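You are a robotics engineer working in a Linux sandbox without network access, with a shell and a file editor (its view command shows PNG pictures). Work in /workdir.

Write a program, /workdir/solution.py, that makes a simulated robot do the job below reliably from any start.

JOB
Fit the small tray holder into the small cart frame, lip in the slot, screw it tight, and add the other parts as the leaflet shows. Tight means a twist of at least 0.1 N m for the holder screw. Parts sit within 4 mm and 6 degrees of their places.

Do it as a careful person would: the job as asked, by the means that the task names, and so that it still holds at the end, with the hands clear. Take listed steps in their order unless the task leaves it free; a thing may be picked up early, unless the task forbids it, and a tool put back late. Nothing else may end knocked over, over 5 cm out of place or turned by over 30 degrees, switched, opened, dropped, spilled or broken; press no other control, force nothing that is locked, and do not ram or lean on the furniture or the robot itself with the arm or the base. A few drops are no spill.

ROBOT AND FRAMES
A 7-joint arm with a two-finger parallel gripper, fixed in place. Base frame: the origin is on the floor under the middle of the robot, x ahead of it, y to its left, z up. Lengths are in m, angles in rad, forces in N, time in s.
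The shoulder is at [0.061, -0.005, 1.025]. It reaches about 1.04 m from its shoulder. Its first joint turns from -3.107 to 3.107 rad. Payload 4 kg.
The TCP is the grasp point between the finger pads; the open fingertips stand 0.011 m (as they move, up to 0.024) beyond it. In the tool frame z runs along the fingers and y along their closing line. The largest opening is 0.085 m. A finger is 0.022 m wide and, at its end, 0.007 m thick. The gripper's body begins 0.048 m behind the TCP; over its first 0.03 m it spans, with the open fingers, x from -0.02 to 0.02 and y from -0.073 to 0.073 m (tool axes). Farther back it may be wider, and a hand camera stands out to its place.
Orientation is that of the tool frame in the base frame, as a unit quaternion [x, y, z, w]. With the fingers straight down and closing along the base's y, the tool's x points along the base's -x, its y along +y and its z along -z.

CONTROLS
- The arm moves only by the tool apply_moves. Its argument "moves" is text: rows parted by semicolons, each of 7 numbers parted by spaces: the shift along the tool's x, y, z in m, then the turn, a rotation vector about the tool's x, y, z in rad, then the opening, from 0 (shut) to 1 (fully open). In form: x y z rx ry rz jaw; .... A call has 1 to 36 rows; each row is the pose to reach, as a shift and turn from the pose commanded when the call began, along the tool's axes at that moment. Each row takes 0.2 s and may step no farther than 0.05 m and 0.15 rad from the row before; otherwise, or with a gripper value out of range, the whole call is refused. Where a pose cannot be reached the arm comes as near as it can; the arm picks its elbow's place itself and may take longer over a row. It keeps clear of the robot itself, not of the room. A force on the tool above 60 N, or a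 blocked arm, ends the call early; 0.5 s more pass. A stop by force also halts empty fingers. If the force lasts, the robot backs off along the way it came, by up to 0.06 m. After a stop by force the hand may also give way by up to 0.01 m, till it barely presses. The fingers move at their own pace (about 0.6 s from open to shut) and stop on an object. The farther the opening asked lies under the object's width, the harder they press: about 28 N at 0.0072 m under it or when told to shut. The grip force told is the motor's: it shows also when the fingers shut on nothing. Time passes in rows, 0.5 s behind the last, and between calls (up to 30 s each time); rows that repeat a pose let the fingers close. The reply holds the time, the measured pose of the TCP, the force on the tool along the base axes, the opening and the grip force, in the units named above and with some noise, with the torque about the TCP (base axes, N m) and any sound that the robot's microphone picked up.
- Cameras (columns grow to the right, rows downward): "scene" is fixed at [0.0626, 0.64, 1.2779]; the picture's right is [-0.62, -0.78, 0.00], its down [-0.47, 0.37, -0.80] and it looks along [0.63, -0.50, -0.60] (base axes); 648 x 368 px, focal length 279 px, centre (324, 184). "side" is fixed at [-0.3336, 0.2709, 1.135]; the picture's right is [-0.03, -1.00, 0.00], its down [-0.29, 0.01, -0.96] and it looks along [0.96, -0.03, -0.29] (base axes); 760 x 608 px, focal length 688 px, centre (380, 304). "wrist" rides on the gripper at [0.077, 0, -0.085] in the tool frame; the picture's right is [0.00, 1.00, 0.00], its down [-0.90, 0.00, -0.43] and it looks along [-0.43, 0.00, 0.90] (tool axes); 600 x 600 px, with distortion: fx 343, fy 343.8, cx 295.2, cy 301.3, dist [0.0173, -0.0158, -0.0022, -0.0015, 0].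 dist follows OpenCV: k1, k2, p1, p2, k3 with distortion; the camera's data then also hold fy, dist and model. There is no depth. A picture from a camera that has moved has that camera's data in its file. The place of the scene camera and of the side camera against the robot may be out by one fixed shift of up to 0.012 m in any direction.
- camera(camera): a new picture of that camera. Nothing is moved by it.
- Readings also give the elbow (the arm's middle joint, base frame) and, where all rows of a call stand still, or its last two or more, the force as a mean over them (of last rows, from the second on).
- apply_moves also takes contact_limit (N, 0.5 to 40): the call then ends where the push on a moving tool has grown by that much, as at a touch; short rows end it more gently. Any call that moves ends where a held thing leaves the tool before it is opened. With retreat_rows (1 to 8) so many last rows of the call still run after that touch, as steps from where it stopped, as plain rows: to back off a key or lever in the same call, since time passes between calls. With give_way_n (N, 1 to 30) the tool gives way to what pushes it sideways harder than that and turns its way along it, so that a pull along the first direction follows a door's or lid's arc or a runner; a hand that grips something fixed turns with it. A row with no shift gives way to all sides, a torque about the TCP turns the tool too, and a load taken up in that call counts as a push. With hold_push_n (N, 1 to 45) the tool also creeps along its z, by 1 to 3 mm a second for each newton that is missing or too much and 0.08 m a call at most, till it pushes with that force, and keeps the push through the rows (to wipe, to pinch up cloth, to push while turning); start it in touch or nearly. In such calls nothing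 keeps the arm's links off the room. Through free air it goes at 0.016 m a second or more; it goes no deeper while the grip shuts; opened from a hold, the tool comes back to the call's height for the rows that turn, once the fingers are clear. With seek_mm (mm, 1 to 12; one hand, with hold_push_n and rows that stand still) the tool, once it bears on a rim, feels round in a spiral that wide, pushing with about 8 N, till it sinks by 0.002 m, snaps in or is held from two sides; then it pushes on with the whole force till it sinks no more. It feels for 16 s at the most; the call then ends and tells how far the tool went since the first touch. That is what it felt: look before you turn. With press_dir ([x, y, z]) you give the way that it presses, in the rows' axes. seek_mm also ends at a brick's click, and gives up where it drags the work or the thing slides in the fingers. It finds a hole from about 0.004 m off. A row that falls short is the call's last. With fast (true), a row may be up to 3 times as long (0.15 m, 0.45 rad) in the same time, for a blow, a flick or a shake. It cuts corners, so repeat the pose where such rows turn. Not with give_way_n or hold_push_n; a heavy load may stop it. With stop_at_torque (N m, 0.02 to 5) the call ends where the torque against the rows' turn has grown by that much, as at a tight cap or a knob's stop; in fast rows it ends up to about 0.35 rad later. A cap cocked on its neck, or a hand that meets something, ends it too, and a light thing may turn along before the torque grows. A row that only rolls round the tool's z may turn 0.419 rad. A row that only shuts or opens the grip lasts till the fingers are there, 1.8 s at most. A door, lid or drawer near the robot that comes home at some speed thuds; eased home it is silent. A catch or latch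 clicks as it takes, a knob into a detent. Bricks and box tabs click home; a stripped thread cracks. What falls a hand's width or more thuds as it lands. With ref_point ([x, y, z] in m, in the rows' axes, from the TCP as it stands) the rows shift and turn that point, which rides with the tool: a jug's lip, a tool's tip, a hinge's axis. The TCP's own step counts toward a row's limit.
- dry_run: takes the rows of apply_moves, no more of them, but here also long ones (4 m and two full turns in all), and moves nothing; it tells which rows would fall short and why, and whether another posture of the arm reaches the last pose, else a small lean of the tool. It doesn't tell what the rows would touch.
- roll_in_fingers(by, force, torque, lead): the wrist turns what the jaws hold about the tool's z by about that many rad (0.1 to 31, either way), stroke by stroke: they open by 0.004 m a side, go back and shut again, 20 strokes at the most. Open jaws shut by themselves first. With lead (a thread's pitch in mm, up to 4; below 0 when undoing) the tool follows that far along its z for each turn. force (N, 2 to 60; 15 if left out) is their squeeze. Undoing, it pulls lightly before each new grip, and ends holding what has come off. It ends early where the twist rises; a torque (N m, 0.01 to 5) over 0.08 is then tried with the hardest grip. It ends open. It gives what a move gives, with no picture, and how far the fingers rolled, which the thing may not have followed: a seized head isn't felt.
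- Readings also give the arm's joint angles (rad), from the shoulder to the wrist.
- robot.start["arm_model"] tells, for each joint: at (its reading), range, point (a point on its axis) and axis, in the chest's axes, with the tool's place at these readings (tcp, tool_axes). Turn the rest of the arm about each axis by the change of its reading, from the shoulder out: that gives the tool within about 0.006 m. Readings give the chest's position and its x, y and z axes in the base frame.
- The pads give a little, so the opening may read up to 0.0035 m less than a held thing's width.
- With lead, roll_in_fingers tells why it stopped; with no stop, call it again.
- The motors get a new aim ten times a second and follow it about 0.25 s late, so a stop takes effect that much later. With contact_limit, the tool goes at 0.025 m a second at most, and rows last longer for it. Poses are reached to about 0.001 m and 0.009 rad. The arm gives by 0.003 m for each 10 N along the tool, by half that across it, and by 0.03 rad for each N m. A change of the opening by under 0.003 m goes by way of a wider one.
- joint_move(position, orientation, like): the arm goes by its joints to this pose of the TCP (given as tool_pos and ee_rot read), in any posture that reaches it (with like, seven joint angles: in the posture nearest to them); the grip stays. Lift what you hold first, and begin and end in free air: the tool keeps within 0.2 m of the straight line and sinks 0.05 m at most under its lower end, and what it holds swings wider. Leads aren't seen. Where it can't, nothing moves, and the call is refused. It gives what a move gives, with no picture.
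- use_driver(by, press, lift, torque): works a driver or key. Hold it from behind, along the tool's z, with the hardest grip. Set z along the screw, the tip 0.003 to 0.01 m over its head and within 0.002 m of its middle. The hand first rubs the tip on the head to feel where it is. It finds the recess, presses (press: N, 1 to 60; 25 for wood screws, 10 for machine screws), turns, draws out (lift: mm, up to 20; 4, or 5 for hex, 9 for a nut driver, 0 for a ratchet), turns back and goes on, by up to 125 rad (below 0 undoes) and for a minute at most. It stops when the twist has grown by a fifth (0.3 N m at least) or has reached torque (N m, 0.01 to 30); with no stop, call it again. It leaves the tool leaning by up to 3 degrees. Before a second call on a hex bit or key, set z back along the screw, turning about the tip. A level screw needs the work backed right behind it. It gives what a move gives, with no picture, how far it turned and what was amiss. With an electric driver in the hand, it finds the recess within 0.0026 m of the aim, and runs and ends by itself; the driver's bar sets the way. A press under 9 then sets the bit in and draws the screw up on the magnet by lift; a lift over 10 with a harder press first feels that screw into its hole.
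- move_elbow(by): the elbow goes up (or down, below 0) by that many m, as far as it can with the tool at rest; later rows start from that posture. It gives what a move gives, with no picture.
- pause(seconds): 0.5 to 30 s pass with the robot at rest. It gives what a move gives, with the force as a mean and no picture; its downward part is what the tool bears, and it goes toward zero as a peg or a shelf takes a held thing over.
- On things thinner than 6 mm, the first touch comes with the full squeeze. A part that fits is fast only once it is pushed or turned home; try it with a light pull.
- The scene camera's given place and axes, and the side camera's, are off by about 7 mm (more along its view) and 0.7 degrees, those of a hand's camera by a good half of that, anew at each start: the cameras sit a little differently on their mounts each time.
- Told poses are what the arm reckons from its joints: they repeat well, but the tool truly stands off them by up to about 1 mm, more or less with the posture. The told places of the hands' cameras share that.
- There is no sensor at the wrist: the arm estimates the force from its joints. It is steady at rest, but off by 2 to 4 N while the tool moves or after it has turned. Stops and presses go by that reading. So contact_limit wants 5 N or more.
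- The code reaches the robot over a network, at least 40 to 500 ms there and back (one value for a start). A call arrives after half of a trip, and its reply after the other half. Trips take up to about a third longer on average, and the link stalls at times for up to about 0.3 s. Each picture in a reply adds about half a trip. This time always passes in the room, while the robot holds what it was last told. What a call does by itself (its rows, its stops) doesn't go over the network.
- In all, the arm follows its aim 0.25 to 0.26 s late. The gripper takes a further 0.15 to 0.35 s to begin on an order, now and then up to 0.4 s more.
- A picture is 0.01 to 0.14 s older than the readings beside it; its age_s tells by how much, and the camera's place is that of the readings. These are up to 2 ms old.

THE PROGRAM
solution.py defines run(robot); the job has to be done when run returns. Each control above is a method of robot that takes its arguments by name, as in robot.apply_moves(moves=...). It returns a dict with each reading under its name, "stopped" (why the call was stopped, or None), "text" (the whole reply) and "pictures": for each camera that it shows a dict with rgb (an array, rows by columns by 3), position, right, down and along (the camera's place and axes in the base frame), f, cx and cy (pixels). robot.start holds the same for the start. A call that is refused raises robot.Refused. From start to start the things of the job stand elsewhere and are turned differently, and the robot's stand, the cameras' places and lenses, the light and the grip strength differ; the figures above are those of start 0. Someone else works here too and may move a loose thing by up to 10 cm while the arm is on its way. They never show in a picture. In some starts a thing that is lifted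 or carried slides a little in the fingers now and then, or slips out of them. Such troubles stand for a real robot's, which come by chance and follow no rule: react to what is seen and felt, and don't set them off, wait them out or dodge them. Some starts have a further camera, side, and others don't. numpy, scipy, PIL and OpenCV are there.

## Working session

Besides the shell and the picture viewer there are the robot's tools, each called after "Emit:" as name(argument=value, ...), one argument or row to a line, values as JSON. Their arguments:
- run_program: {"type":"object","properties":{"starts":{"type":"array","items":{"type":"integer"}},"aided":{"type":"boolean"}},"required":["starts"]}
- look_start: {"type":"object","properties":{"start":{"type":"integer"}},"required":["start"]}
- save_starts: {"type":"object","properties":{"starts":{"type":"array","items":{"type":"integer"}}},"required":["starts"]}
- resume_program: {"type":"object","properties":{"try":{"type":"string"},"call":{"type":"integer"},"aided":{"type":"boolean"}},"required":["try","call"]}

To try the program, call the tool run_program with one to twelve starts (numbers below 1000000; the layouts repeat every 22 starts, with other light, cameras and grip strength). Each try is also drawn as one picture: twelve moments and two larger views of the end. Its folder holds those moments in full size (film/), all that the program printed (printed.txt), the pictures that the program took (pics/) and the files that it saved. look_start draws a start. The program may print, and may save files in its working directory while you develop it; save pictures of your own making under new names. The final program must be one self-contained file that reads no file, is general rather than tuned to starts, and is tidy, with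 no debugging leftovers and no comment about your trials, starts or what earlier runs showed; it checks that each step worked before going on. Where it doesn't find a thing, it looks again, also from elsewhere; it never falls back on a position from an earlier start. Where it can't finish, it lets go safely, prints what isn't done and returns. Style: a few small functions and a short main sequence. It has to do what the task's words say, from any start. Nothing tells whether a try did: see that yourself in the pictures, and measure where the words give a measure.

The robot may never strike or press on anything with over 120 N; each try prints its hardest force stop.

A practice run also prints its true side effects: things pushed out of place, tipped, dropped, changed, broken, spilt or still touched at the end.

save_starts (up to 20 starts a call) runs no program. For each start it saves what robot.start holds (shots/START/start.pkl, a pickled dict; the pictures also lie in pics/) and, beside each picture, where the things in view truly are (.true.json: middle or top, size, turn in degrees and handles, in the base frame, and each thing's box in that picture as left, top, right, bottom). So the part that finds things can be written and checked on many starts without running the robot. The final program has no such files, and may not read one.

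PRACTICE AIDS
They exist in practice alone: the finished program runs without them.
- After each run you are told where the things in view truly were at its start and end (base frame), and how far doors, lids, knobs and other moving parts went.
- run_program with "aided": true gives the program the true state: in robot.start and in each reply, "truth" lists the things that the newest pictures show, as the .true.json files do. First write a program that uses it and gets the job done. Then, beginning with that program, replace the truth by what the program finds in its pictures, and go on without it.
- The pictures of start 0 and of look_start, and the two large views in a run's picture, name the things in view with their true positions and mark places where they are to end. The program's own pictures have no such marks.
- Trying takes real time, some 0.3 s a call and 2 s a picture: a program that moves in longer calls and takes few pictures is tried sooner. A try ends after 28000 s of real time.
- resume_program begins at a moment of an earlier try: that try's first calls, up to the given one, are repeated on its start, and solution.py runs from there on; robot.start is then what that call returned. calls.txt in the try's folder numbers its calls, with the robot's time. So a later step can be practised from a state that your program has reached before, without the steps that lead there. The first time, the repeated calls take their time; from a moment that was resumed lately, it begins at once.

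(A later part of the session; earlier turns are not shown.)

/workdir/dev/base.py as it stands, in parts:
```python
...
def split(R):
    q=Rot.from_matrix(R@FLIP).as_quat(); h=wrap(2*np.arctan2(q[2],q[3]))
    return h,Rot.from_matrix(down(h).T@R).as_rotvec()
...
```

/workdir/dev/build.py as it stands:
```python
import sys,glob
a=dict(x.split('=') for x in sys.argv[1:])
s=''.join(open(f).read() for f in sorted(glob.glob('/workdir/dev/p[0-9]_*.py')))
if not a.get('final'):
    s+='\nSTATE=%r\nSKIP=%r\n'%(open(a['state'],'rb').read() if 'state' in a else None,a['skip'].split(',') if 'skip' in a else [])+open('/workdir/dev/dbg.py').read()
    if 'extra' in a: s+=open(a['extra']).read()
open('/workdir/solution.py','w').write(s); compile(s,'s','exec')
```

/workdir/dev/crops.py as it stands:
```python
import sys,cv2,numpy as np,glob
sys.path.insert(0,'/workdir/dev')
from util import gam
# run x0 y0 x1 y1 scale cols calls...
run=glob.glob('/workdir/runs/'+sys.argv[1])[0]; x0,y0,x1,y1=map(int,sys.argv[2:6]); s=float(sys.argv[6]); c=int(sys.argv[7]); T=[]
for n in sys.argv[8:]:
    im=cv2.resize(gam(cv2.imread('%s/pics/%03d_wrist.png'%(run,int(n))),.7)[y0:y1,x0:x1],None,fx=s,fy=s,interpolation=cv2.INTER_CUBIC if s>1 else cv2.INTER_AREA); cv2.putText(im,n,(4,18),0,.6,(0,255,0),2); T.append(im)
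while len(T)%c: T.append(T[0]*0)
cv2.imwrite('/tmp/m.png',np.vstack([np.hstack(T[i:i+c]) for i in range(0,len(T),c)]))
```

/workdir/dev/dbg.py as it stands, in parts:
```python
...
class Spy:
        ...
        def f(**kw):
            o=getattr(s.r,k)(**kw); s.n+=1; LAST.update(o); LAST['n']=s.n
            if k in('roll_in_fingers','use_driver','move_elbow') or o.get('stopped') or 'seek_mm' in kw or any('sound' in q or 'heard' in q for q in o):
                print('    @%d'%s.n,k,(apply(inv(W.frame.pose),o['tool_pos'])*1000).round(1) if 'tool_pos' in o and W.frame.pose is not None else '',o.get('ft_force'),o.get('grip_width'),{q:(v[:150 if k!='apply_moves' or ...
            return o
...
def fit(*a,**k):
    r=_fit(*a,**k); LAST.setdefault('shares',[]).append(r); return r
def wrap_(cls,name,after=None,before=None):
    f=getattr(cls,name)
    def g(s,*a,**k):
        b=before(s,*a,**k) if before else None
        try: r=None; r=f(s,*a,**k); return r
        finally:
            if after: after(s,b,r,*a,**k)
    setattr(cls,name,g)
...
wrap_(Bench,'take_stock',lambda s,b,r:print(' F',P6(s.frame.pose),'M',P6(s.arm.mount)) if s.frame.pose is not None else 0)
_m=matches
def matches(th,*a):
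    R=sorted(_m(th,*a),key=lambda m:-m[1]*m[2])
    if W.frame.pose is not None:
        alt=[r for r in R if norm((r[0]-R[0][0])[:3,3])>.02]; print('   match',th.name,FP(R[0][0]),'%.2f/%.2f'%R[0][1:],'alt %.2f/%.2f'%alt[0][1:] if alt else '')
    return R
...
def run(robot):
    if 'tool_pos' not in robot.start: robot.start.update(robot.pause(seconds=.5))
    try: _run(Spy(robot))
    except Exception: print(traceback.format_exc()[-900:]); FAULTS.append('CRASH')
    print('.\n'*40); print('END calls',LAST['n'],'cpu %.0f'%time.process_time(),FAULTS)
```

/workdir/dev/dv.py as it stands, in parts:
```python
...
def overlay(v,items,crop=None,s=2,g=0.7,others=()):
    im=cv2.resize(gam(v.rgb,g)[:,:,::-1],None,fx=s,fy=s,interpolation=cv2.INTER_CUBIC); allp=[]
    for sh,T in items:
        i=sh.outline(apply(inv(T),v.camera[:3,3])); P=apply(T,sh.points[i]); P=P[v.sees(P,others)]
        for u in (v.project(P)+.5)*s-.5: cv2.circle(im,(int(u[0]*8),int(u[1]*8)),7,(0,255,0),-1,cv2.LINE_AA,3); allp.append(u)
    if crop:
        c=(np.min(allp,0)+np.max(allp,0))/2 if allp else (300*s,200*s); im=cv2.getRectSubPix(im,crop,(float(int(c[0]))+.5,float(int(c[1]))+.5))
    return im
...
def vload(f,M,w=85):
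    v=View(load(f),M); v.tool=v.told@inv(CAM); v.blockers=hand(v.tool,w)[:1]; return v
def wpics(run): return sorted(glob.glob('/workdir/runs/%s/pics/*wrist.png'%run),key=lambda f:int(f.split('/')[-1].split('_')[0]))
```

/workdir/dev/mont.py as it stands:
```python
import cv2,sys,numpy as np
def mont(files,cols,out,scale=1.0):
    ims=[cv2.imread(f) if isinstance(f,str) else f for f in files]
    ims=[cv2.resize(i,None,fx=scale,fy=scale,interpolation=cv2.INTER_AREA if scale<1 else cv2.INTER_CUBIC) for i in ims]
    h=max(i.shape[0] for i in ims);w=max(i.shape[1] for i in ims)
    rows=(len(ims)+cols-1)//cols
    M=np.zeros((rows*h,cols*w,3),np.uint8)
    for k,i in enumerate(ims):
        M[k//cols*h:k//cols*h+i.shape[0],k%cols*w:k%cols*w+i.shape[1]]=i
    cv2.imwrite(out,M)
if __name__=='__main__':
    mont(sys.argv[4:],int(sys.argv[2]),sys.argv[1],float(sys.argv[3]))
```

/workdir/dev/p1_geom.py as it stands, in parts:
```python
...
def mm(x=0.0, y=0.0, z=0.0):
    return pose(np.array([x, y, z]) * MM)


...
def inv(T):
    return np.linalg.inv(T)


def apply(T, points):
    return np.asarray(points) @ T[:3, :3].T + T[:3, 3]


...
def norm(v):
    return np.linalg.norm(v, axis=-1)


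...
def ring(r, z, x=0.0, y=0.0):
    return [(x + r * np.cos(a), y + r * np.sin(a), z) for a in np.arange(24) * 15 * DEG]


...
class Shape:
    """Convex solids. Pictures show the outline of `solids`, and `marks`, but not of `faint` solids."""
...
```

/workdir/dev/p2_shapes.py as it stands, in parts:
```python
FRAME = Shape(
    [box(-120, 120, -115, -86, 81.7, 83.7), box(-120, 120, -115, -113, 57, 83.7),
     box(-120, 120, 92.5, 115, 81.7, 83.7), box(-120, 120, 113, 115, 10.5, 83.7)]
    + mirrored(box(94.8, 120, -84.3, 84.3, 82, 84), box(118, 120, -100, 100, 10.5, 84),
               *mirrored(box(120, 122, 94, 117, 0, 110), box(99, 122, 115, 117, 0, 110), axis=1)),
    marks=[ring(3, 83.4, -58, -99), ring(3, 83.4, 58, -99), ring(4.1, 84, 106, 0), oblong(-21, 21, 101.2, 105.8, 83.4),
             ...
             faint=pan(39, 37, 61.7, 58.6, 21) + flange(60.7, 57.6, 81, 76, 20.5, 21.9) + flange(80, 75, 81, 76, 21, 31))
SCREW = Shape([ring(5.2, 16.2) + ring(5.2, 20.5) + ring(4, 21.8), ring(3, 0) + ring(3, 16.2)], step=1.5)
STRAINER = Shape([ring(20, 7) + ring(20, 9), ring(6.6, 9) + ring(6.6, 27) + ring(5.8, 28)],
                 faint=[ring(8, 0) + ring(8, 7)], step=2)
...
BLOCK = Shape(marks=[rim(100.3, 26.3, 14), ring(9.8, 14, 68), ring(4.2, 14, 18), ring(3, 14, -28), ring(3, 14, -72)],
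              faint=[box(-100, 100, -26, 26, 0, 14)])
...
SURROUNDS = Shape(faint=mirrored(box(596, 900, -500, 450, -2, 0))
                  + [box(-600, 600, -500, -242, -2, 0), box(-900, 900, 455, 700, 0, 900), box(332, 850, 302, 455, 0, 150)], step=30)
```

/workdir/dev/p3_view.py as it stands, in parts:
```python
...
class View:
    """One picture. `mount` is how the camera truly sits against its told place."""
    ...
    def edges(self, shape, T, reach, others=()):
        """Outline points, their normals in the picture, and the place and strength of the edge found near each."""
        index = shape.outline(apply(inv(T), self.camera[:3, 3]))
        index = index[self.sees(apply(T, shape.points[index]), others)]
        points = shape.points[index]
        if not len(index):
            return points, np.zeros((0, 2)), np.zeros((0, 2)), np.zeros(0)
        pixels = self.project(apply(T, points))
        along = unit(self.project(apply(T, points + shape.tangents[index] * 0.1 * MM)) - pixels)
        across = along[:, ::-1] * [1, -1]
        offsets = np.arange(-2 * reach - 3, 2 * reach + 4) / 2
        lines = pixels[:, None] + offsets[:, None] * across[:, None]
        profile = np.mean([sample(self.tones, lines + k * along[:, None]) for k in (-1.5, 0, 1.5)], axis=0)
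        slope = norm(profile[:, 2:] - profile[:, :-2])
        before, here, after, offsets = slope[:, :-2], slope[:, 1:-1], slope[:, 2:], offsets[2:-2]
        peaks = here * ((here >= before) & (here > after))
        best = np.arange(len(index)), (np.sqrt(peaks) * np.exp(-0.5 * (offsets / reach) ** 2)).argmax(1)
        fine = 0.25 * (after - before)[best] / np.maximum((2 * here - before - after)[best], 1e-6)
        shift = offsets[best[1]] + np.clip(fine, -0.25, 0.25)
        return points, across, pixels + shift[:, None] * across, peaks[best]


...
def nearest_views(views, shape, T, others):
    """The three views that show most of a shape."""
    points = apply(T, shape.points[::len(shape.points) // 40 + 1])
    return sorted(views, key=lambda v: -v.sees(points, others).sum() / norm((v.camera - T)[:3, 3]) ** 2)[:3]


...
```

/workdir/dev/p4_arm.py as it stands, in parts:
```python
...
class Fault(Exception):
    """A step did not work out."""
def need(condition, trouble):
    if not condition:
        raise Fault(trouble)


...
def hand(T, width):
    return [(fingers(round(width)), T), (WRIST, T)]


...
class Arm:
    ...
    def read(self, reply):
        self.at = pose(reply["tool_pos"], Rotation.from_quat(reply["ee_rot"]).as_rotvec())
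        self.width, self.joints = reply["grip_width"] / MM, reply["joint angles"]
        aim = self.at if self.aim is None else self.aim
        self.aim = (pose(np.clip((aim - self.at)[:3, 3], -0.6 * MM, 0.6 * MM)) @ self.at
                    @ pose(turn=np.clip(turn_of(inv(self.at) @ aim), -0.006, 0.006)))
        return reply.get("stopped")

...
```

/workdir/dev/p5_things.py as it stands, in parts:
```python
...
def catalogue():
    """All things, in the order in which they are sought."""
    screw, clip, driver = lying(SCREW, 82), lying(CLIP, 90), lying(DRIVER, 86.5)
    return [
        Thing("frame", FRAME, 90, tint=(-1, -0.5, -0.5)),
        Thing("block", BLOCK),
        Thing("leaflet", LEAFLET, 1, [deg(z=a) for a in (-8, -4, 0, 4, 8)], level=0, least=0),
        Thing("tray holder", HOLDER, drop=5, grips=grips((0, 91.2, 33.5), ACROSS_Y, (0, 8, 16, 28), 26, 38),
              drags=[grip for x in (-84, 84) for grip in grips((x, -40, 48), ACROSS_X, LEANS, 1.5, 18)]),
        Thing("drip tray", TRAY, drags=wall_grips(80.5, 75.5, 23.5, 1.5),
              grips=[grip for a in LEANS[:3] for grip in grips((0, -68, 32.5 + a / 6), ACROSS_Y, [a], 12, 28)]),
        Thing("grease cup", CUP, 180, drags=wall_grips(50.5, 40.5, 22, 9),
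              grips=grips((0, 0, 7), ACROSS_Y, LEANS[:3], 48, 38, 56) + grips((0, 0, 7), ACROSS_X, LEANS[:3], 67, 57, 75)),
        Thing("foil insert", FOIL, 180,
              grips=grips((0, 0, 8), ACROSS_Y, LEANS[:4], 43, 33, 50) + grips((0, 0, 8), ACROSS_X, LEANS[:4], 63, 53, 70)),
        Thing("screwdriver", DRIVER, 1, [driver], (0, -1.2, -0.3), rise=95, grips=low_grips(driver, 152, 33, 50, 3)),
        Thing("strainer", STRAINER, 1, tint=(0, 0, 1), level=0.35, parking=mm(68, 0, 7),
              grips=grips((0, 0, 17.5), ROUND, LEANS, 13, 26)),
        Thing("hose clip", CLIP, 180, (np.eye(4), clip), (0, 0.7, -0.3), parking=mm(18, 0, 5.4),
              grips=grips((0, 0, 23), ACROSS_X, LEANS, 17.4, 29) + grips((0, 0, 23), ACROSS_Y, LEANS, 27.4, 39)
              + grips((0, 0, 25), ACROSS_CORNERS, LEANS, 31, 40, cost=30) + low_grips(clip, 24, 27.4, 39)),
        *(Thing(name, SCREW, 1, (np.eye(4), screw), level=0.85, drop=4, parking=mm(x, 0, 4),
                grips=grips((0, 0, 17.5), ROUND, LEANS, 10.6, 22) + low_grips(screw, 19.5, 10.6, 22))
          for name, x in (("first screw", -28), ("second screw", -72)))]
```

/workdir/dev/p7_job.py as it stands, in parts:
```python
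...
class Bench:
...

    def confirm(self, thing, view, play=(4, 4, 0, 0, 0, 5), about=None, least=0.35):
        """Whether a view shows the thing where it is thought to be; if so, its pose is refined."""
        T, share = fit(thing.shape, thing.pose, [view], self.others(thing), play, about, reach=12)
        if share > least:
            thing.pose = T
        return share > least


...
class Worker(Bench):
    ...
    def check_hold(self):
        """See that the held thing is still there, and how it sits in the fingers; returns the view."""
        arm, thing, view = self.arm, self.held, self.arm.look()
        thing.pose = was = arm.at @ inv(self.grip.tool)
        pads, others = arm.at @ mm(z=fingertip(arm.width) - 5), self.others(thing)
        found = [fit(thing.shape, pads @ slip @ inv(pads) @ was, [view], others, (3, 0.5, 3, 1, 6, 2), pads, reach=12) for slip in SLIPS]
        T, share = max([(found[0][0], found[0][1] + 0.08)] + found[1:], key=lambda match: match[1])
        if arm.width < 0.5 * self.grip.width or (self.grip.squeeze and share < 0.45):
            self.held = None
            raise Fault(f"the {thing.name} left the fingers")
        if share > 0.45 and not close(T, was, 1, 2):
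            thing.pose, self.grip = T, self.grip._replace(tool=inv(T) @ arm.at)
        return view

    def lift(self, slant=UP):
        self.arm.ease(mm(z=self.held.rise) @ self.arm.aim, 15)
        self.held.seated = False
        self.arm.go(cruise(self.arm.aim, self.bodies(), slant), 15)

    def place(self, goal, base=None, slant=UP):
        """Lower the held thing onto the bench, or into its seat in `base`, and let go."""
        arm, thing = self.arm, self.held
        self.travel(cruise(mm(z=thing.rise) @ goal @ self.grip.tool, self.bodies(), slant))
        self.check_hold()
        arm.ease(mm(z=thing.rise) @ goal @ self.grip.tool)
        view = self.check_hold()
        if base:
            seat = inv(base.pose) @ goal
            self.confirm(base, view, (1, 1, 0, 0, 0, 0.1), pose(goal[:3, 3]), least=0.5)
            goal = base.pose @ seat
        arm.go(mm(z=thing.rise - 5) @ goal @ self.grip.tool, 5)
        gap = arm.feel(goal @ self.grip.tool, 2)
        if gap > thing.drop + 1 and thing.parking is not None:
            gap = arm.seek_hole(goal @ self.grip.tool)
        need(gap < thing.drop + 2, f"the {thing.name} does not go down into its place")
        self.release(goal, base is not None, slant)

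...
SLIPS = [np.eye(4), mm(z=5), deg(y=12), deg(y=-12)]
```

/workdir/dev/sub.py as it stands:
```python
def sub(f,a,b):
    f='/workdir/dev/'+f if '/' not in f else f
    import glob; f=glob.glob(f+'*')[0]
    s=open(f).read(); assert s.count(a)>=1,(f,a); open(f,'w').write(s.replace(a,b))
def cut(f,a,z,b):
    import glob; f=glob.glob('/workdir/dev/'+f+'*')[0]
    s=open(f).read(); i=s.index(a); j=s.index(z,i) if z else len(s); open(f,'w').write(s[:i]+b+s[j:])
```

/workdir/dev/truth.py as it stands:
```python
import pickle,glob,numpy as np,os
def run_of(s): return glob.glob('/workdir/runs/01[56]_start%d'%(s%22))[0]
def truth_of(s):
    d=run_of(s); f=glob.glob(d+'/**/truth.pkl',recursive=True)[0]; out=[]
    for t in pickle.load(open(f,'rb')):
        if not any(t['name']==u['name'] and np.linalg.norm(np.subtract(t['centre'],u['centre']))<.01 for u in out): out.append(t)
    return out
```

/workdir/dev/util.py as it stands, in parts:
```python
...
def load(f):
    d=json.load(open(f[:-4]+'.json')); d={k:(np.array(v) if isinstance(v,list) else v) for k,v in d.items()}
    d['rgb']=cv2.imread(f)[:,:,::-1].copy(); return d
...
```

View /tmp/m.png

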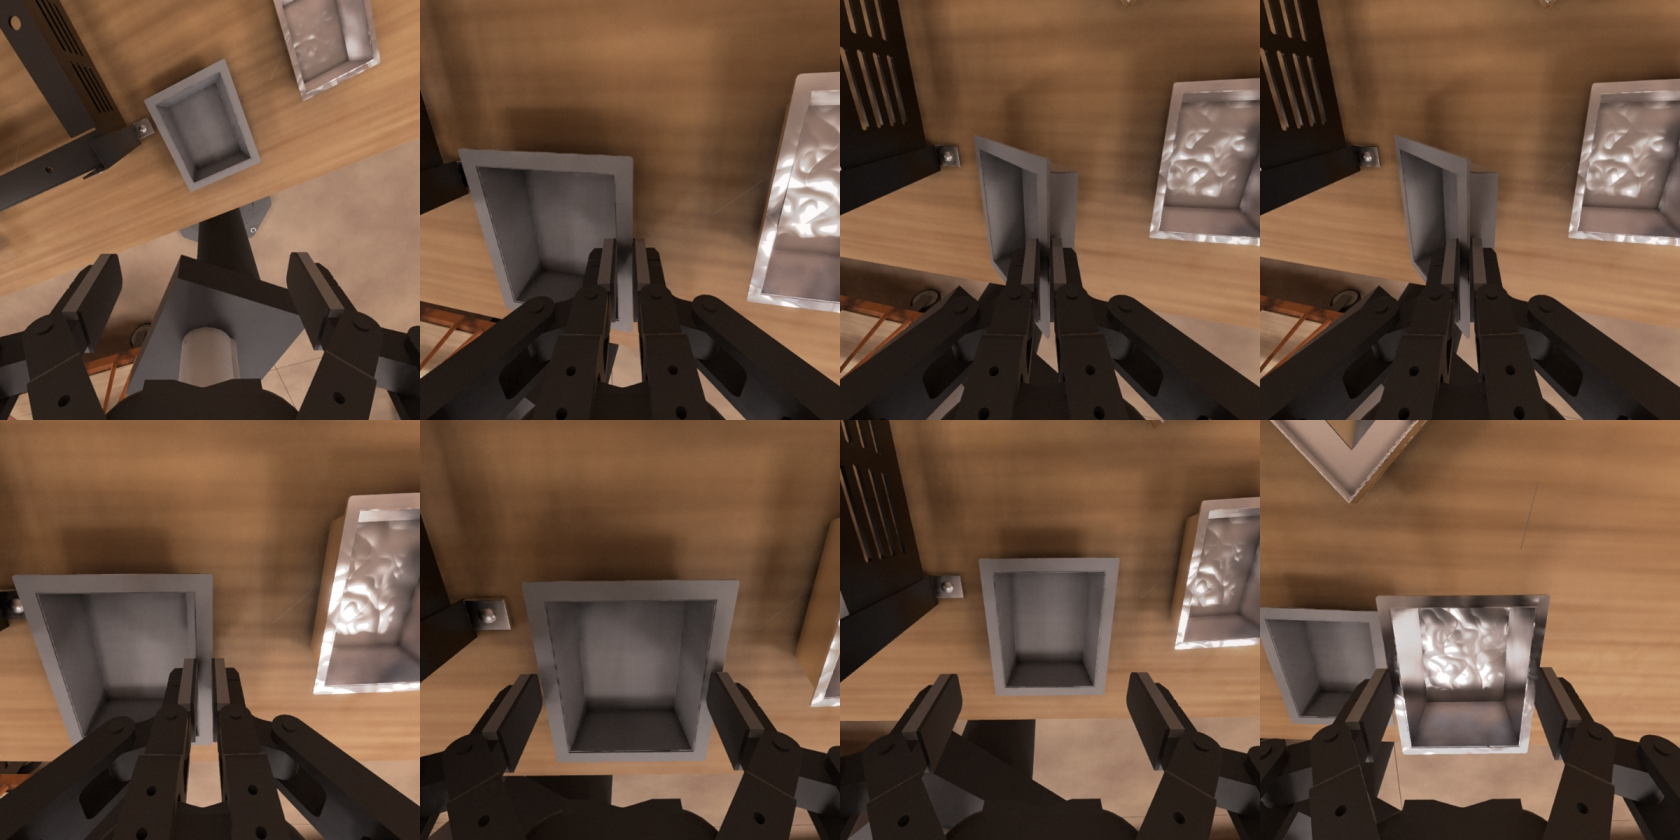

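```bash
cd /workdir && python - <<'E'
exec(open('/workdir/dev/sub.py').read())
sub('crops.py',"for n in sys.argv[8:]:","cams=[int(l.split()[0]) for l in open(run+'/calls.txt') if l.split()[-1]=='camera']; P=sorted(glob.glob(run+'/pics/*_wrist.png'),key=lambda f:int(f.split('/')[-1].split('_')[0]))[::-1]; cams=cams[::-1]\nfor n in sys.argv[8:]:")
sub('crops.py',"'%s/pics/%03d_wrist.png'%(run,int(n))","P[cams.index(int(n))]")
sub('dbg.py',"_m=matches","""CASES=[]
def case(kind,s,th): CASES.append(dict(kind=kind,n=LAST['n'],name=th.name,mount=s.arm.mount.copy(),at=s.arm.at,width=s.arm.width,poses=[t.pose for t in s.things],truth=LAST.get('truth'),tool=s.grip.tool if s.grip else None))
wrap_(Bench,'confirm',None,lambda s,th,*a,**k:case('confirm',s,th))
wrap_(Worker,'check_hold',None,lambda s,*a,**k:(case('hold',s,s.held),CASES[-1].update(n=LAST['n']+1)))
_m=matches""")
sub('dbg.py',"    print('.\\n'*40);","    pickle.dump(CASES,open('cases.pkl','wb')); print('.'+' '*2500);")
E
python dev/crops.py '028*' 230 290 370 470 2.6 4 42 46 50 59 88 94 101 105
```

```text
(no output)
```

View /tmp/m.png

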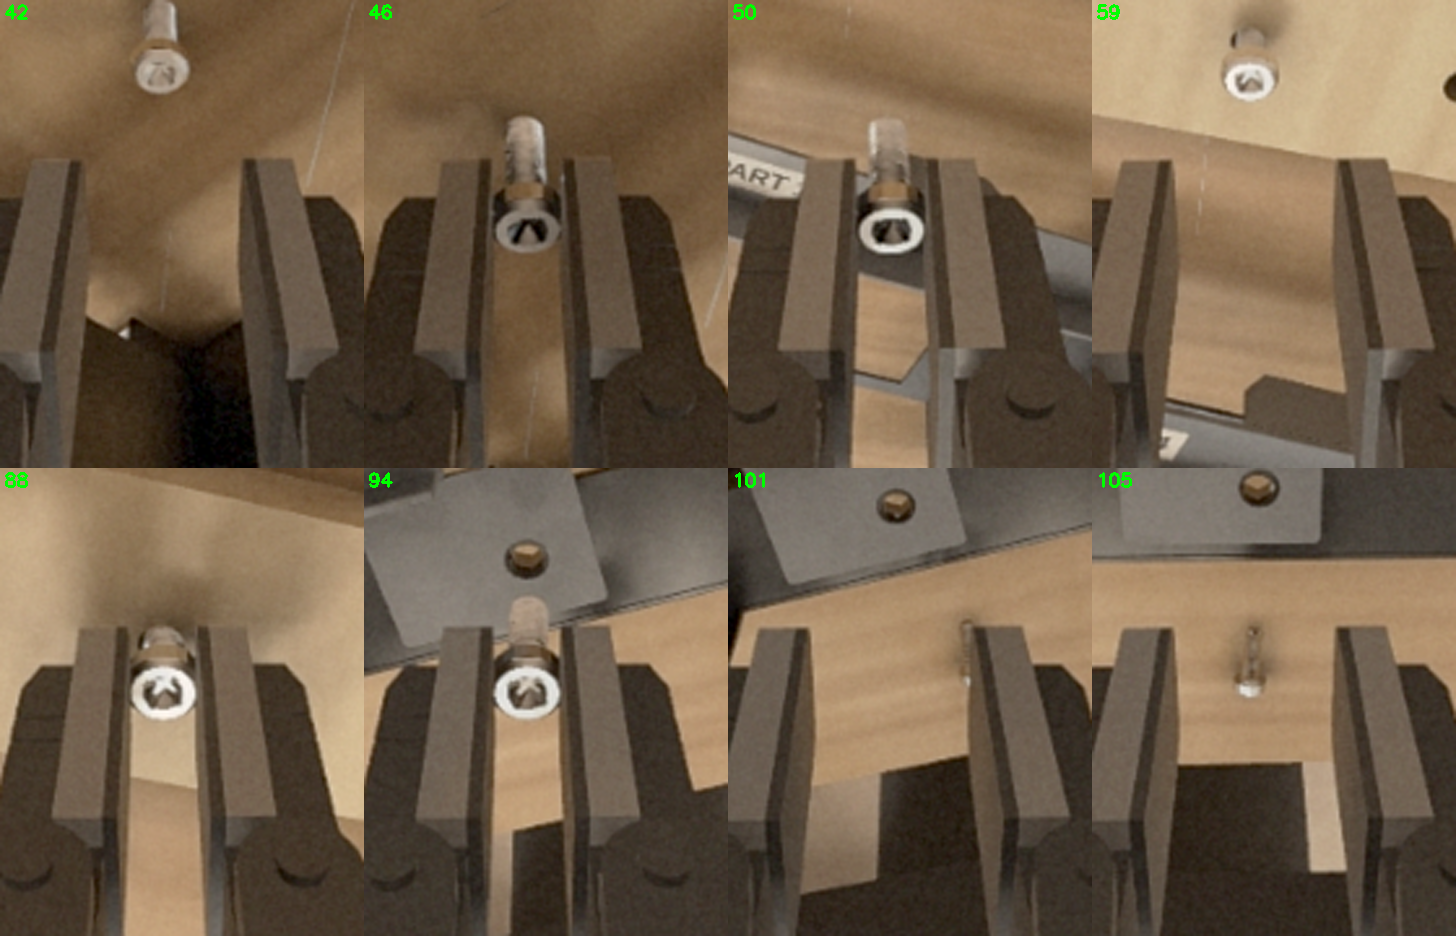

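```bash
cd /workdir && python - <<'E'
exec(open('/workdir/dev/sub.py').read())
cut('p7','        found = [fit(thing.shape, pads','    def lift(','''        share = fit(thing.shape, was, [view], others, (0.1, 0.1, 0.1, 0.1, 0.1, 0.1), pads, reach=3)[1]
        for slip in SLIPS:
            T, better = fit(thing.shape, pads @ slip @ inv(pads) @ was, [view], others, (thing.shape.radius * 20, 0.5, 3, 1, 6, 3), pads)
            if better > max(0.55, share + 0.15):
                thing.pose, self.grip, share = T, self.grip._replace(tool=inv(T) @ arm.at), better
        if arm.width < 0.5 * self.grip.width or (self.grip.squeeze and share < 0.45):
            self.held = None
            raise Fault(f"the {thing.name} left the fingers")
        return view

''')
sub('p7','least=0.35','least=0.52'); sub('p7',', least=0.5)',')')
sub('p5','level=0.85, drop=4','level=0.85, drop=2')
sub('p7','need(gap < thing.drop + 2','need(gap < thing.drop + 1.5')
sub('p2','ring(5.2, 16.2) + ring(5.2, 20.5) + ring(4, 21.8)','ring(5.5, 16.2) + ring(5.5, 20.8) + ring(4.6, 22)')
E
python dev/build.py
```

```text
(no output)
```

Emit:
run_program(
  starts=[13,14],
  aided=true,
)

```text
start 13: the program ran to its end; ended at 188 s after 100 calls; force stops 0; side effects: none; picture: runs/029_start13/film.png
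truly, at the start (base frame, m): small tray holder middle [0.429, 0.17, 0.769], turned -99.0 degrees; grease cup middle [0.39, -0.352, 0.755], turned 111.0 degrees; foil insert middle [0.388, -0.53, 0.756], turned 151.0 degrees; small drip tray middle [0.628, -0.449, 0.763], turned 37.0 degrees; drain strainer middle [0.696, 0.019, 0.754], turned 121.0 degrees; holder screw middle [0.499, -0.063, 0.751], turned -177.0 degrees; holder screw middle [0.572, 0.08, 0.751], turned 92.0 degrees; hose clip middle [0.683, 0.283, 0.757], turned 109.0 degrees; cross screwdriver middle [0.467, 0.324, 0.755], turned -10.0 degrees
truly, at the end (base frame, m): small tray holder middle [0.526, -0.106, 0.816], turned -90.0 degrees; grease cup middle [0.39, -0.352, 0.755], turned 111.0 degrees; foil insert middle [0.388, -0.53, 0.756], turned 151.0 degrees; small drip tray middle [0.628, -0.449, 0.763], turned 37.0 degrees; drain strainer middle [0.696, 0.019, 0.754], turned 121.0 degrees; holder screw middle [0.43, -0.048, 0.826], turned -129.0 degrees; holder screw middle [0.572, 0.08, 0.751], turned 92.0 degrees; hose clip middle [0.683, 0.283, 0.757], turned 109.0 degrees; cross screwdriver middle [0.467, 0.324, 0.755], turned -10.0 degrees
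                                                                                                                                                                                                                                                                                                                                                                                                                                                                                                                                                                                                                                                                                                                                                                                                                                                                                                                                                                                                                                                                                                                                                                                                                                                                                                                                                                                                                                                                                                                                                                                                                                                                                                                                                                                                                                                                                                                                                                                                                                                                                                                                                                                                                                                                                                                                                                                                                                                                                                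                  
END calls 100 cpu 19 ['@100 the first screw does not sit as it should', 'CRASH']

start 14: the program ran to its end; ended at 179 s after 92 calls; force stops 0; side effects: none; picture: runs/029_start14/film.png
truly, at the start (base frame, m): small tray holder middle [0.537, -0.081, 0.769], turned -130.0 degrees; grease cup middle [0.205, -0.356, 0.755], turned 136.0 degrees; foil insert middle [0.134, -0.483, 0.756], turned 138.0 degrees; small drip tray middle [0.315, -0.575, 0.763], turned -92.0 degrees; drain strainer middle [0.476, -0.244, 0.754], turned 157.0 degrees; holder screw middle [0.777, -0.063, 0.751], turned -27.0 degrees; holder screw middle [0.638, -0.358, 0.751], turned -115.0 degrees; hose clip middle [0.703, -0.298, 0.757], turned 130.0 degrees; cross screwdriver middle [0.623, 0.014, 0.755], turned -45.0 degrees
truly, at the end (base frame, m): small tray holder middle [0.439, -0.306, 0.816], turned -135.0 degrees; grease cup middle [0.205, -0.356, 0.755], turned 136.0 degrees; foil insert middle [0.134, -0.483, 0.756], turned 138.0 degrees; small drip tray middle [0.315, -0.575, 0.763], turned -92.0 degrees; drain strainer middle [0.657, -0.233, 0.761], turned 98.0 degrees; holder screw middle [0.777, -0.063, 0.751], turned -27.0 degrees; holder screw middle [0.607, -0.385, 0.744], turned -71.0 degrees; hose clip middle [0.703, -0.298, 0.757], turned 130.0 degrees; grease catcher leaflet middle [0.655, -0.554, 0.873], turned -134.0 degrees; cross screwdriver middle [0.623, 0.014, 0.755], turned -45.0 degrees
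                                                                                                                                                                                                                                                                                                                                                                                                                                                                                                                                                                                                                                                                                                                                                                                                                                                                                                                                                                                                                                                                                                                                                                                                                                                                                                                                                                                                                                                                                                                                                                                                                                                                                                                                                                                                                                                                                                                                                                                                                                                                                                                                                                                                                                                                                                                                                                                                                                                                                                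 
END calls 92 cpu 19 ['@92 stopped in row 3: the held thing left the tool; the commande', 'CRASH']
```

```bash
cd /workdir; cat > dev/log.sh <<'E'
grep -v '^\. ' /workdir/runs/$1/printed.txt | sed -n "/$2/,/${3:-END}/p" | sed 's/  */ /g; s/\[ /[/g; s/-0\.\([] ]\)/0\1/g; s/\.\([] ]\)/\1/g' | cut -c1-${4:-400}
E
sh dev/log.sh 029_start13 "== clear"
```

```text
== clear the frame @39 t=65 cpu=16
 @39 pick first screw [-43.3 -31.1 0 ] y-1 t0.0 roll/lean [-38 0 -10] w 10.6
 @42 confirm first screw 0.76 moved [0.4 0.5 0 0 0 -0.1] [-42.9 -30.7 0 ] y-1 t0.0 TRUE d[0.1 1.3 0 ] t0
 @46 confirm first screw 0.75 moved [-0.5 -0.4 0 0 0 0.5] [-43.4 -31 0 ] y-0 t0.0 TRUE d[1.6 1.7 0 ] t1
 w 10.8 f 35.9
 @48 place [-303.1 100.2 4 ] y60 t0.0 roll/lean [-5 0 -10]
 @50 hold first screw w10.8 ['0.70', '0.76', '0.84', '0.80', '0.80'] [-0.1 0.1 0 0 0 0 ] TRUE d[-0.8 1.9 0.1] t1
 @52 hold first screw w10.8 ['0.73', '0.88', '0.76', '0.66', '0.88'] [0.1 0 -0.1 0 0 0 ] TRUE d[0.3 1.6 0 ] t1
 @52 confirm block 0.99 moved [0.7 0.3 0 0 0 0 ] [-274.4 100.5 0 ] y0 t0.0 
 @54 apply_moves [-303.3 105.5 55.6] [-0.5, 0.2, -1.5] 0.0108 {'stopped': 'stopped in row 10: the force on the tool changed by as much '}
 @55 apply_moves [-303.4 106.2 56.2] [0.6, 1.1, 0.6] 0.0108 {'stopped': 'stopped in row 5: the force on the tool changed by as much a'}
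 @56 apply_moves [-304.5 101.6 46 ] [-0.9, -1.6, 2.1] 0.0104 {'stopped': 'stopped in row 3: it sank and bears again, or is held from t', 'the tool went since the first touch': [-0.0043, 0.0012, -0.0103]}
 release at [-302.8 97 3.7] y60 t0.8
 @59 confirm first screw 0.75 moved [0.5 2 -0.1 -0.1 0 0.1] [-303.8 101.9 3.9] y60 t0.1 TRUE d[0.1 -1.2 0.1] t0
== fit the holder @60 t=121 cpu=17
 @60 pick tray holder [-275.9 -96.9 0 ] y-9 t0.0 roll/lean [62 0 0] w 26
 @63 confirm tray holder 0.87 moved [0.9 0.1 0 0 0 0.1] [-275 -97 0] y-9 t0.0 TRUE d[-0.3 1.2 0.4] t0
 @67 confirm tray holder 0.86 moved [0 -0.4 0 0 0 -0.1] [-275.1 -97.4 0 ] y-9 t0.0 TRUE d[-0.2 0.6 0.4] t0
 w 26.0 f 35.5
 @69 place [0 0 47] y0 t0.0 roll/lean [100 0 0]
 @71 hold tray holder w26.0 ['0.77', '0.77', '0.78', '0.39', '0.41'] [-0.3 0.3 -0.5 0.3 0 -0.1] TRUE d[-1.4 1.1 -1.1] t1
 @73 hold tray holder w26.0 ['0.76', '0.81', '0.81', '0.32', '0.35'] [-0.4 0.6 -0.6 0.3 0.1 -0.2] TRUE d[-0.7 0.8 -0.5] t1
 @73 confirm frame 0.82 moved [0.7 0.3 0 0 0 0 ] [0 0 0] y-0 t0.0 
 release at [0.2 -0.4 50.2] y0 t0.4
 @79 confirm tray holder 0.85 moved [-0.8 -0.1 0.2 0 0.1 0 ] [-0.8 -0.1 47.2] y-0 t0.1 TRUE d[0.3 0.9 0.1] t0
== put in the first screw @80 t=155 cpu=18
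 @80 pick first screw [-304.5 101.6 3.9] y60 t0.1 roll/lean [-4 0 0] w 10.6
 @84 confirm first screw 0.57 moved [-1.3 -0.9 0 0 0 -0.1] [-304.3 100 3.9] y60 t0.1 TRUE d[-0.1 0.4 0.1] t0
 @88 confirm first screw 0.76 moved [1.3 0.4 0 0 0 0 ] [-304.1 101.3 3.9] y60 t0.1 TRUE d[-0.4 -1 0.1] t2
 w 10.8 f 35.7
 @90 place [-58 -99 77.5] y30 t0.0 roll/lean [-8 0 0]
 @92 hold first screw w10.8 ['0.46', '0.78', '0.41', '0.56', '0.76'] [-0.1 0 0 0 0 0 ] USED [-2.5 -2.1 -0.2 -5.6 6.4 -0.7] TRUE d[-0.2 0.5 0.7] t2
 @94 hold first screw w10.8 ['0.84', '0.83', '0.74', '0.74', '0.76'] [0.1 0 0 0 0 0 ] TRUE d[0.5 0.9 0.5] t9
 @94 confirm frame 0.96 moved [-0.9 -0.5 0 0 0 0 ] [0 0 0] y-0 t0.0 
 release at [-58.5 -99.5 77.5] y30 t0.2
 @99 confirm first screw 0.43 moved [-0.3 -1.2 0 0 0 0.3] [-58 -99 77.5] y30 t0.0 TRUE d[0.5 0.8 -2.5] t0
 @100 FAULT the first screw does not sit as it should
~~~~~~~^^^^^^^^^^^^^^^^^^^^^^^^^^^^^^^^^^^^^^^^^^^^^^^^^^^^^^^^^^^^^
 File "solution.py", line 1062, in g
 try: r=None; r=f(s,*a,**k); return r
 ~^^^^^^^^^^
 File "solution.py", line 903, in place
 self.release(goal, base is not None, slant)
 ~~~~~~~~~~~~^^^^^^^^^^^^^^^^^^^^^^^^^^^^^^^
 File "solution.py", line 1062, in g
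 try: r=None; r=f(s,*a,**k); return r
 ~^^^^^^^^^^
 File "solution.py", line 913, in release
 need(seen and (not seated or close(thing.pose, goal, 3.5, 5 if thing.symmetry > 1 else 20)),
 ~~~~^^^^^^^^^^^^^^^^^^^^^^^^^^^^^^^^^^^^^^^^^^^^^^^^^^^^^^^^^^^^^^^^^^^^^^^^^^^^^^^^^^^^^^^^
 f"the {thing.name} does not sit as it should")
 ^^^^^^^^^^^^^^^^^^^^^^^^^^^^^^^^^^^^^^^^^^^^^^
 File "solution.py", line 383, in need
 raise Fault(trouble)
<run_path>.Fault: the first screw does not sit as it should

END calls 100 cpu 19 ['@100 the first screw does not sit as it should', 'CRASH']
```

```bash
cd /workdir && sed -i "s/print(traceback.format_exc()\[-900:\])/print('\\\\n'.join(l for l in traceback.format_exc().splitlines() if '^' not in l and ' in g' not in l and 'r=None' not in l)[-350:])/" dev/dbg.py && sh dev/log.sh 029_start14 "== clear" FAULT; cat >> dev/dv.py <<'E'
def cases(run):
    run=glob.glob('/workdir/runs/'+run)[0]
    cams=[int(l.split()[0]) for l in open(run+'/calls.txt') if l.split()[-1]=='camera'][::-1]; P=wpics(run.split('/')[-1])[::-1]; C=catalogue(); out=[]
    for c in pickle.load(open(glob.glob(run+'/**/cases.pkl',recursive=True)[0],'rb')):
        c=NS(**c)
        if c.n not in cams: continue
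        c.file=P[cams.index(c.n)]; c.run=run.split('/')[-1]; i=[t.name for t in C].index(c.name); c.thing=C[i]; c.shape=C[i].shape
        c.T=c.poses[i] if c.kind=='confirm' else c.at@inv(c.tool); c.F=c.poses[0]
        c.others=[(t.shape,T) for t,T in zip(C,c.poses) if T is not None and t is not C[i]]+[(SURROUNDS,c.F)]
        c.view=lambda c=c: View(load(c.file),c.mount.copy(),hand(c.at,c.width)[:1]); out.append(c)
    return out
def tile(ims,cols,f='/tmp/m.png'):
    while len(ims)%cols: ims.append(ims[0]*0)
    cv2.imwrite(f,np.vstack([np.hstack(ims[i:i+cols]) for i in range(0,len(ims),cols)]))
def lab(im,t): im=np.ascontiguousarray(im); cv2.putText(im,t,(3,14),0,.5,(0,255,255),1); return im
E
cat > /tmp/d.py <<'E'
exec(open('/workdir/dev/dv.py').read())
I=[]
for c in cases('029_start13')+cases('029_start14'):
    if 't screw' in c.name:
        v=c.view(); T,s=fit(c.shape,c.T,[v],c.others,(4,4,0,0,0,5),reach=12)
        I.append(lab(overlay(v,[(c.shape,T)],(220,330),5,others=c.others),'%d %.2f'%(c.n,s)))
tile(I,6)
E
python /tmp/d.py
```

```text
== clear the frame @41 t=71 cpu=16
 @41 pick strainer [-70.4 -20.2 0 ] y-1 t0.0 roll/lean [74 0 10] w 13
 @43 move_elbow [-58.6 -20.4 147.8] [1.0, -4.0, -0.7] 0.0259 {'out of reach, approached as far as the arm can': 'row 1'}
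 @45 confirm strainer 0.91 moved [-0.2 -0.4 0 0 0 -0.5] [-70.6 -20.6 0 ] y-2 t0.0 TRUE d[0.2 0.8 0 ] t0
 @49 confirm strainer 0.00 moved [0 0 0 0 0 0] [-70.6 -20.6 0 ] y-2 t0.0 TRUE d[0.2 0.8 0 ] t0
 w 14.0 f 23.1
 @51 place [-207.1 100.4 7 ] y-60 t0.0 roll/lean [6 0 10]
 @53 hold strainer w14.0 ['0.94', '0.96', '0.98', '0.85', '0.97'] [0 0.2 0 0 0 0 ] TRUE d[0 0 -0.3] t0
 @55 hold strainer w14.0 ['0.95', '0.96', '0.96', '0.81', '0.95'] [0 0.1 0 0 0 0 ] TRUE d[-0.5 0.2 1.1] t0
 @55 confirm block 0.94 moved [1 -0.4 0 0 0 -0.1] [-274.1 100 0 ] y-0 t0.0 
 release at [-206.1 99.6 6.7] y-60 t0.2
 @60 confirm strainer 1.00 moved [-0.3 0.3 -0.2 -0.2 0.1 0.2] [-206 100.4 6.8] y-60 t0.2 TRUE d[-0.2 0.1 0.2] t0
== fit the holder @61 t=124 cpu=18
 @61 pick tray holder [-228.5 -88.3 0 ] y5 t0.0 roll/lean [64 0 0] w 26
 @64 confirm tray holder 0.86 moved [0.7 -0.2 0 0 0 0 ] [-227.8 -88.5 0 ] y5 t0.0 TRUE d[-1.3 0.1 0.4] t0
 @68 confirm tray holder 0.84 moved [0 0.5 0 0 0 0 ] [-227.9 -88 0 ] y5 t0.0 TRUE d[-0.5 0.3 0.4] t0
 w 25.9 f 22.6
 @70 place [0 0 47] y-0 t0.0 roll/lean [84 0 0]
 @72 hold tray holder w25.9 ['0.43', '0.77', '0.77', '0.36', '0.26'] [-0.5 0 -0.4 0.2 0.1 -0.1] USED [-1.1 0.9 -2.2 1.5 0.3 -0.2] TRUE d[-0.4 0.2 0.1] t1
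 @74 hold tray holder w25.9 ['0.78', '0.80', '0.79', '0.36', '0.52'] [0.1 0 0.2 -0.1 -0.1 -0.1] TRUE d[-0.2 0.9 -0.3] t0
 @74 confirm frame 0.90 moved [0.2 -0.2 0 0 0 -0.1] [0 0 0] y0 t0.0 
 @76 apply_moves [0.3 92.1 107.8] [-2.4, -0.6, -1.5] 0.0259 {'stopped': 'stopped in row 12: the force on the tool changed by as much '}
 release at [0 1.2 49.9] y0 t0.3
 @81 confirm tray holder 0.86 moved [-0.2 1.5 -0.1 0.1 0 0 ] [-0.2 1.5 46.9] y-0 t0.1 TRUE d[-0.4 0.2 0.4] t0
== put in the first screw @82 t=159 cpu=19
 @82 pick first screw [-105.2 175.7 0 ] y-0 t0.0 roll/lean [1 0 0] w 10.6
 @85 confirm first screw 0.59 moved [0.5 -0.3 0 0 0 0.1] [-104.7 175.4 0 ] y-0 t0.0 TRUE d[-0.2 0 0 ] t0
 @89 confirm first screw 0.76 moved [0 -0.2 0 0 0 -0.4] [-104.7 175.2 0 ] y-1 t0.0 TRUE d[-0.2 0.2 0 ] t0
 w 10.5 f 22.5
 @91 place [-58 -99 77.5] y0 t0.0 roll/lean [-1 0 0]
 @92 apply_moves [-98.1 116 162.9] [1.5, -0.1, -2.8] 0.0 {'stopped': 'stopped in row 3: the held thing left the tool; the commande'}
 @92 FAULT stopped in row 3: the held thing left the tool; the commanded pose is now the measured one
```

View /tmp/m.png

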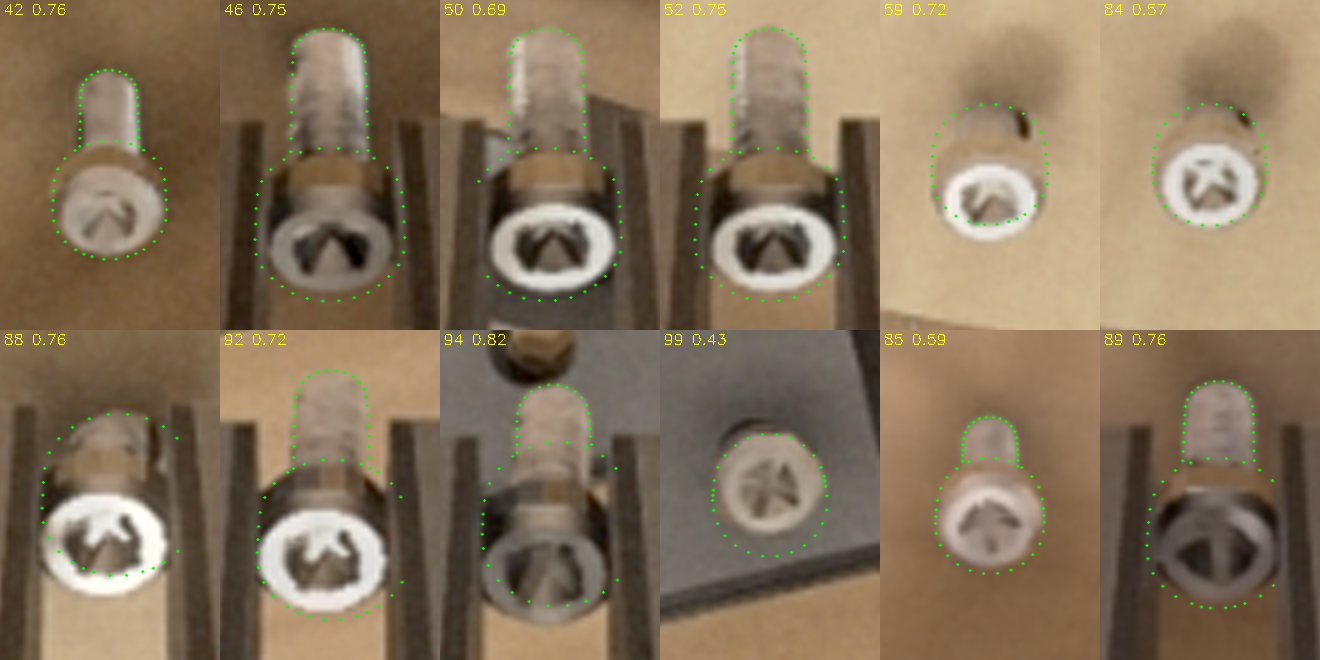

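```bash
cd /workdir && python - <<'E'
exec(open('/workdir/dev/sub.py').read())
cut('p2','SCREW =','STRAINER =','SCREW = Shape([ring(5, 16) + ring(5, 21.8), ring(3, 0) + ring(3, 16)], marks=[ring(4.9, 22)], step=1.5)\n')
cut('p3','        best = np.arange(len(index))','        fine =','''        each, moves = np.arange(len(index)), np.array(list(product(np.linspace(-reach, reach, 17), repeat=2)))
        expected = np.clip(moves @ across.T, -reach, reach)
        support = np.minimum(here, 0.15)[each, np.rint(2 * (expected - offsets[0])).astype(int)].sum(1)
        expected = expected[(support * np.exp(-0.15 * (norm(moves) / reach) ** 2)).argmax()]
        spread = min(reach, 1 + np.ptp(pixels, axis=0).max() * reach / 200)
        best = each, (np.sqrt(peaks) * np.exp(-0.5 * ((offsets - expected[:, None]) / spread) ** 2)).argmax(1)
''')
sub('p3','''"""Outline points, their normals in the picture, and the place and strength of the edge found near each."""''','''"""Outline points, their normals in the picture, and the place and strength of the edge found for each.

        The outline is first shifted as a whole to where it meets the most edges.
        """''')
sub('p5','77.5','75')
E
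cat >> /tmp/d.py <<'E'
E
python /tmp/d.py
cat > /tmp/sv.py <<'E'
exec(open('/workdir/dev/dv.py').read())
CAL=pickle.load(open('dev/cal.pkl','rb'))
for s in map(int,sys.argv[1:]):
    F,M=CAL[s]; V=[vload(f,M) for f in wpics('024_start%d'%s)[3:]]; t0=time.time(); tr=truth_of(s); C=catalogue()
    F,sh=fit(FRAME,F,V,mount_play=(4,4,4,.5,.5,.5))
    B=F@mm(-275,100); B,s2=fit(BLOCK,B,nearest_views(V,BLOCK,B,[]),reach=16); print(s,'%.2f %.2f'%(sh,s2),end='')
    O=[(SURROUNDS,F),(FRAME,F),(BLOCK,B)]
    for k in C[2:]+C[-1:]:
        R=sorted(matches(k,V,(F@mm(0,80),.59,.32) if k.name!='leaflet' else (F@mm(0,300),.36,.2),O),key=lambda m:-m[1]*m[2]); T=R[0][0]; c=apply(T,k.shape.middle)
        key={'first screw':'r screw','second screw':'r screw','screwdriver':'driver'}.get(k.name,k.name)
        e=min([(np.array(t['centre'])-c)*1000 for t in tr if key in t['name']] or [np.zeros(3)],key=norm)
        print(' %s %.0f %.2f/%.2f%s'%(k.name[-5:],norm(e[:2]),*R[0][1:],' L' if T[2,2]<.9 else ''),end=';'); O.append((k.shape,T))
    print(' %.0fs'%(time.time()-t0))
E
export OMP_NUM_THREADS=1 OPENBLAS_NUM_THREADS=1; (python /tmp/sv.py 22 23 24 25 26 27 > /tmp/o1 2>&1 & python /tmp/sv.py 28 29 30 38 41 43 > /tmp/o2 2>&1; wait); cat /tmp/o1 /tmp/o2
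```

```text
22 0.89 1.00 aflet 0 0.92/0.44; older 1 0.87/0.45;  tray 1 0.96/0.58; e cup 1 0.96/0.68; nsert 1 0.93/0.59; river 0 0.78/0.38 L; ainer 2 0.90/0.55;  clip 1 0.94/0.52; screw 1 0.86/0.44; screw 1 0.76/0.47; screw 261 0.75/0.26 L; 18s
23 0.92 1.00 aflet 0 0.86/0.23; older 1 0.83/0.45;  tray 1 0.95/0.54; e cup 1 0.91/0.67; nsert 1 0.96/0.55; river 1 0.77/0.35 L; ainer 0 0.97/0.56;  clip 0 0.85/0.58; screw 1 0.86/0.38; screw 1 0.74/0.40; screw 557 0.49/0.24; 19s
24 0.92 1.00 aflet 0 0.85/0.19; older 1 0.85/0.44;  tray 1 0.98/0.57; e cup 1 0.91/0.62; nsert 0 0.96/0.59; river 1 0.78/0.35 L; ainer 1 0.94/0.56;  clip 1 0.88/0.46 L; screw 1 0.80/0.46; screw 0 0.87/0.41; screw 166 0.35/0.16; 19s
25 0.94 1.00 aflet 0 0.80/0.22; older 1 0.84/0.45;  tray 1 0.96/0.60; e cup 1 0.93/0.65; nsert 1 0.96/0.60; river 2 0.72/0.36 L; ainer 1 0.98/0.51;  clip 0 0.96/0.57; screw 1 0.88/0.49; screw 0 0.85/0.44; screw 226 1.00/0.18 L; 19s
26 0.93 1.00 aflet 0 0.92/0.33; older 0 0.90/0.47;  tray 0 0.95/0.57; e cup 0 0.93/0.68; nsert 0 0.93/0.57; river 1 0.78/0.37 L; ainer 1 0.96/0.59;  clip 0 0.95/0.54; screw 1 0.96/0.44; screw 0 0.91/0.43; screw 574 0.44/0.23 L; 18s
27 0.91 1.00 aflet 0 0.88/0.41; older 1 0.86/0.47;  tray 2 0.98/0.54; e cup 1 0.98/0.66; nsert 1 0.98/0.57; river 2 0.67/0.36 L; ainer 3 0.93/0.53;  clip 2 0.97/0.50; screw 2 0.91/0.41; screw 1 0.78/0.40; screw 92 0.61/0.18; 19s
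28 0.92 1.00 aflet 0 0.88/0.18; older 0 0.90/0.43;  tray 1 0.97/0.56; e cup 1 0.93/0.68; nsert 1 0.93/0.55; river 1 0.67/0.36 L; ainer 1 0.95/0.56;  clip 1 0.89/0.41; screw 1 0.93/0.43; screw 0 0.90/0.39; screw 157 0.88/0.24 L; 18s
29 0.92 1.00 aflet 0 0.88/0.24; older 1 0.89/0.44;  tray 1 0.96/0.55; e cup 1 0.97/0.67; nsert 1 0.98/0.55; river 2 0.80/0.37 L; ainer 0 0.89/0.53;  clip 1 0.93/0.50; screw 1 0.84/0.40; screw 2 0.77/0.42; screw 495 0.76/0.15 L; 18s
30 0.91 1.00 aflet 4 0.84/0.34; older 1 0.84/0.44;  tray 1 0.98/0.54; e cup 1 0.99/0.62; nsert 1 0.96/0.48; river 0 0.66/0.35 L; ainer 1 0.94/0.56;  clip 1 0.96/0.50 L; screw 1 0.81/0.37; screw 1 0.82/0.35; screw 276 0.90/0.17 L; 18s
38 0.88 1.00 aflet 0 0.77/0.09; older 0 0.83/0.52;  tray 1 0.94/0.56; e cup 0 0.97/0.70; nsert 1 0.93/0.57; river 0 0.71/0.39 L; ainer 1 0.89/0.50;  clip 1 0.87/0.44; screw 86 0.98/0.44; screw 1 0.85/0.42; screw 567 0.77/0.21 L; 18s
41 0.90 1.00 aflet 0 0.81/0.17; older 1 0.87/0.43;  tray 2 0.97/0.58; e cup 1 0.97/0.66; nsert 1 0.95/0.59; river 2 0.77/0.37 L; ainer 2 0.81/0.51;  clip 2 0.85/0.52 L; screw 1 0.94/0.48; screw 1 0.83/0.40; screw 181 0.72/0.26; 18s
43 0.91 1.00 aflet 0 0.91/0.44; older 1 0.87/0.44;  tray 1 0.95/0.56; e cup 1 0.99/0.64; nsert 2 0.95/0.53; river 1 0.68/0.35 L; ainer 1 0.93/0.56;  clip 1 0.90/0.46; screw 1 0.89/0.43; screw 1 0.84/0.39; screw 732 0.87/0.17; 18s
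```

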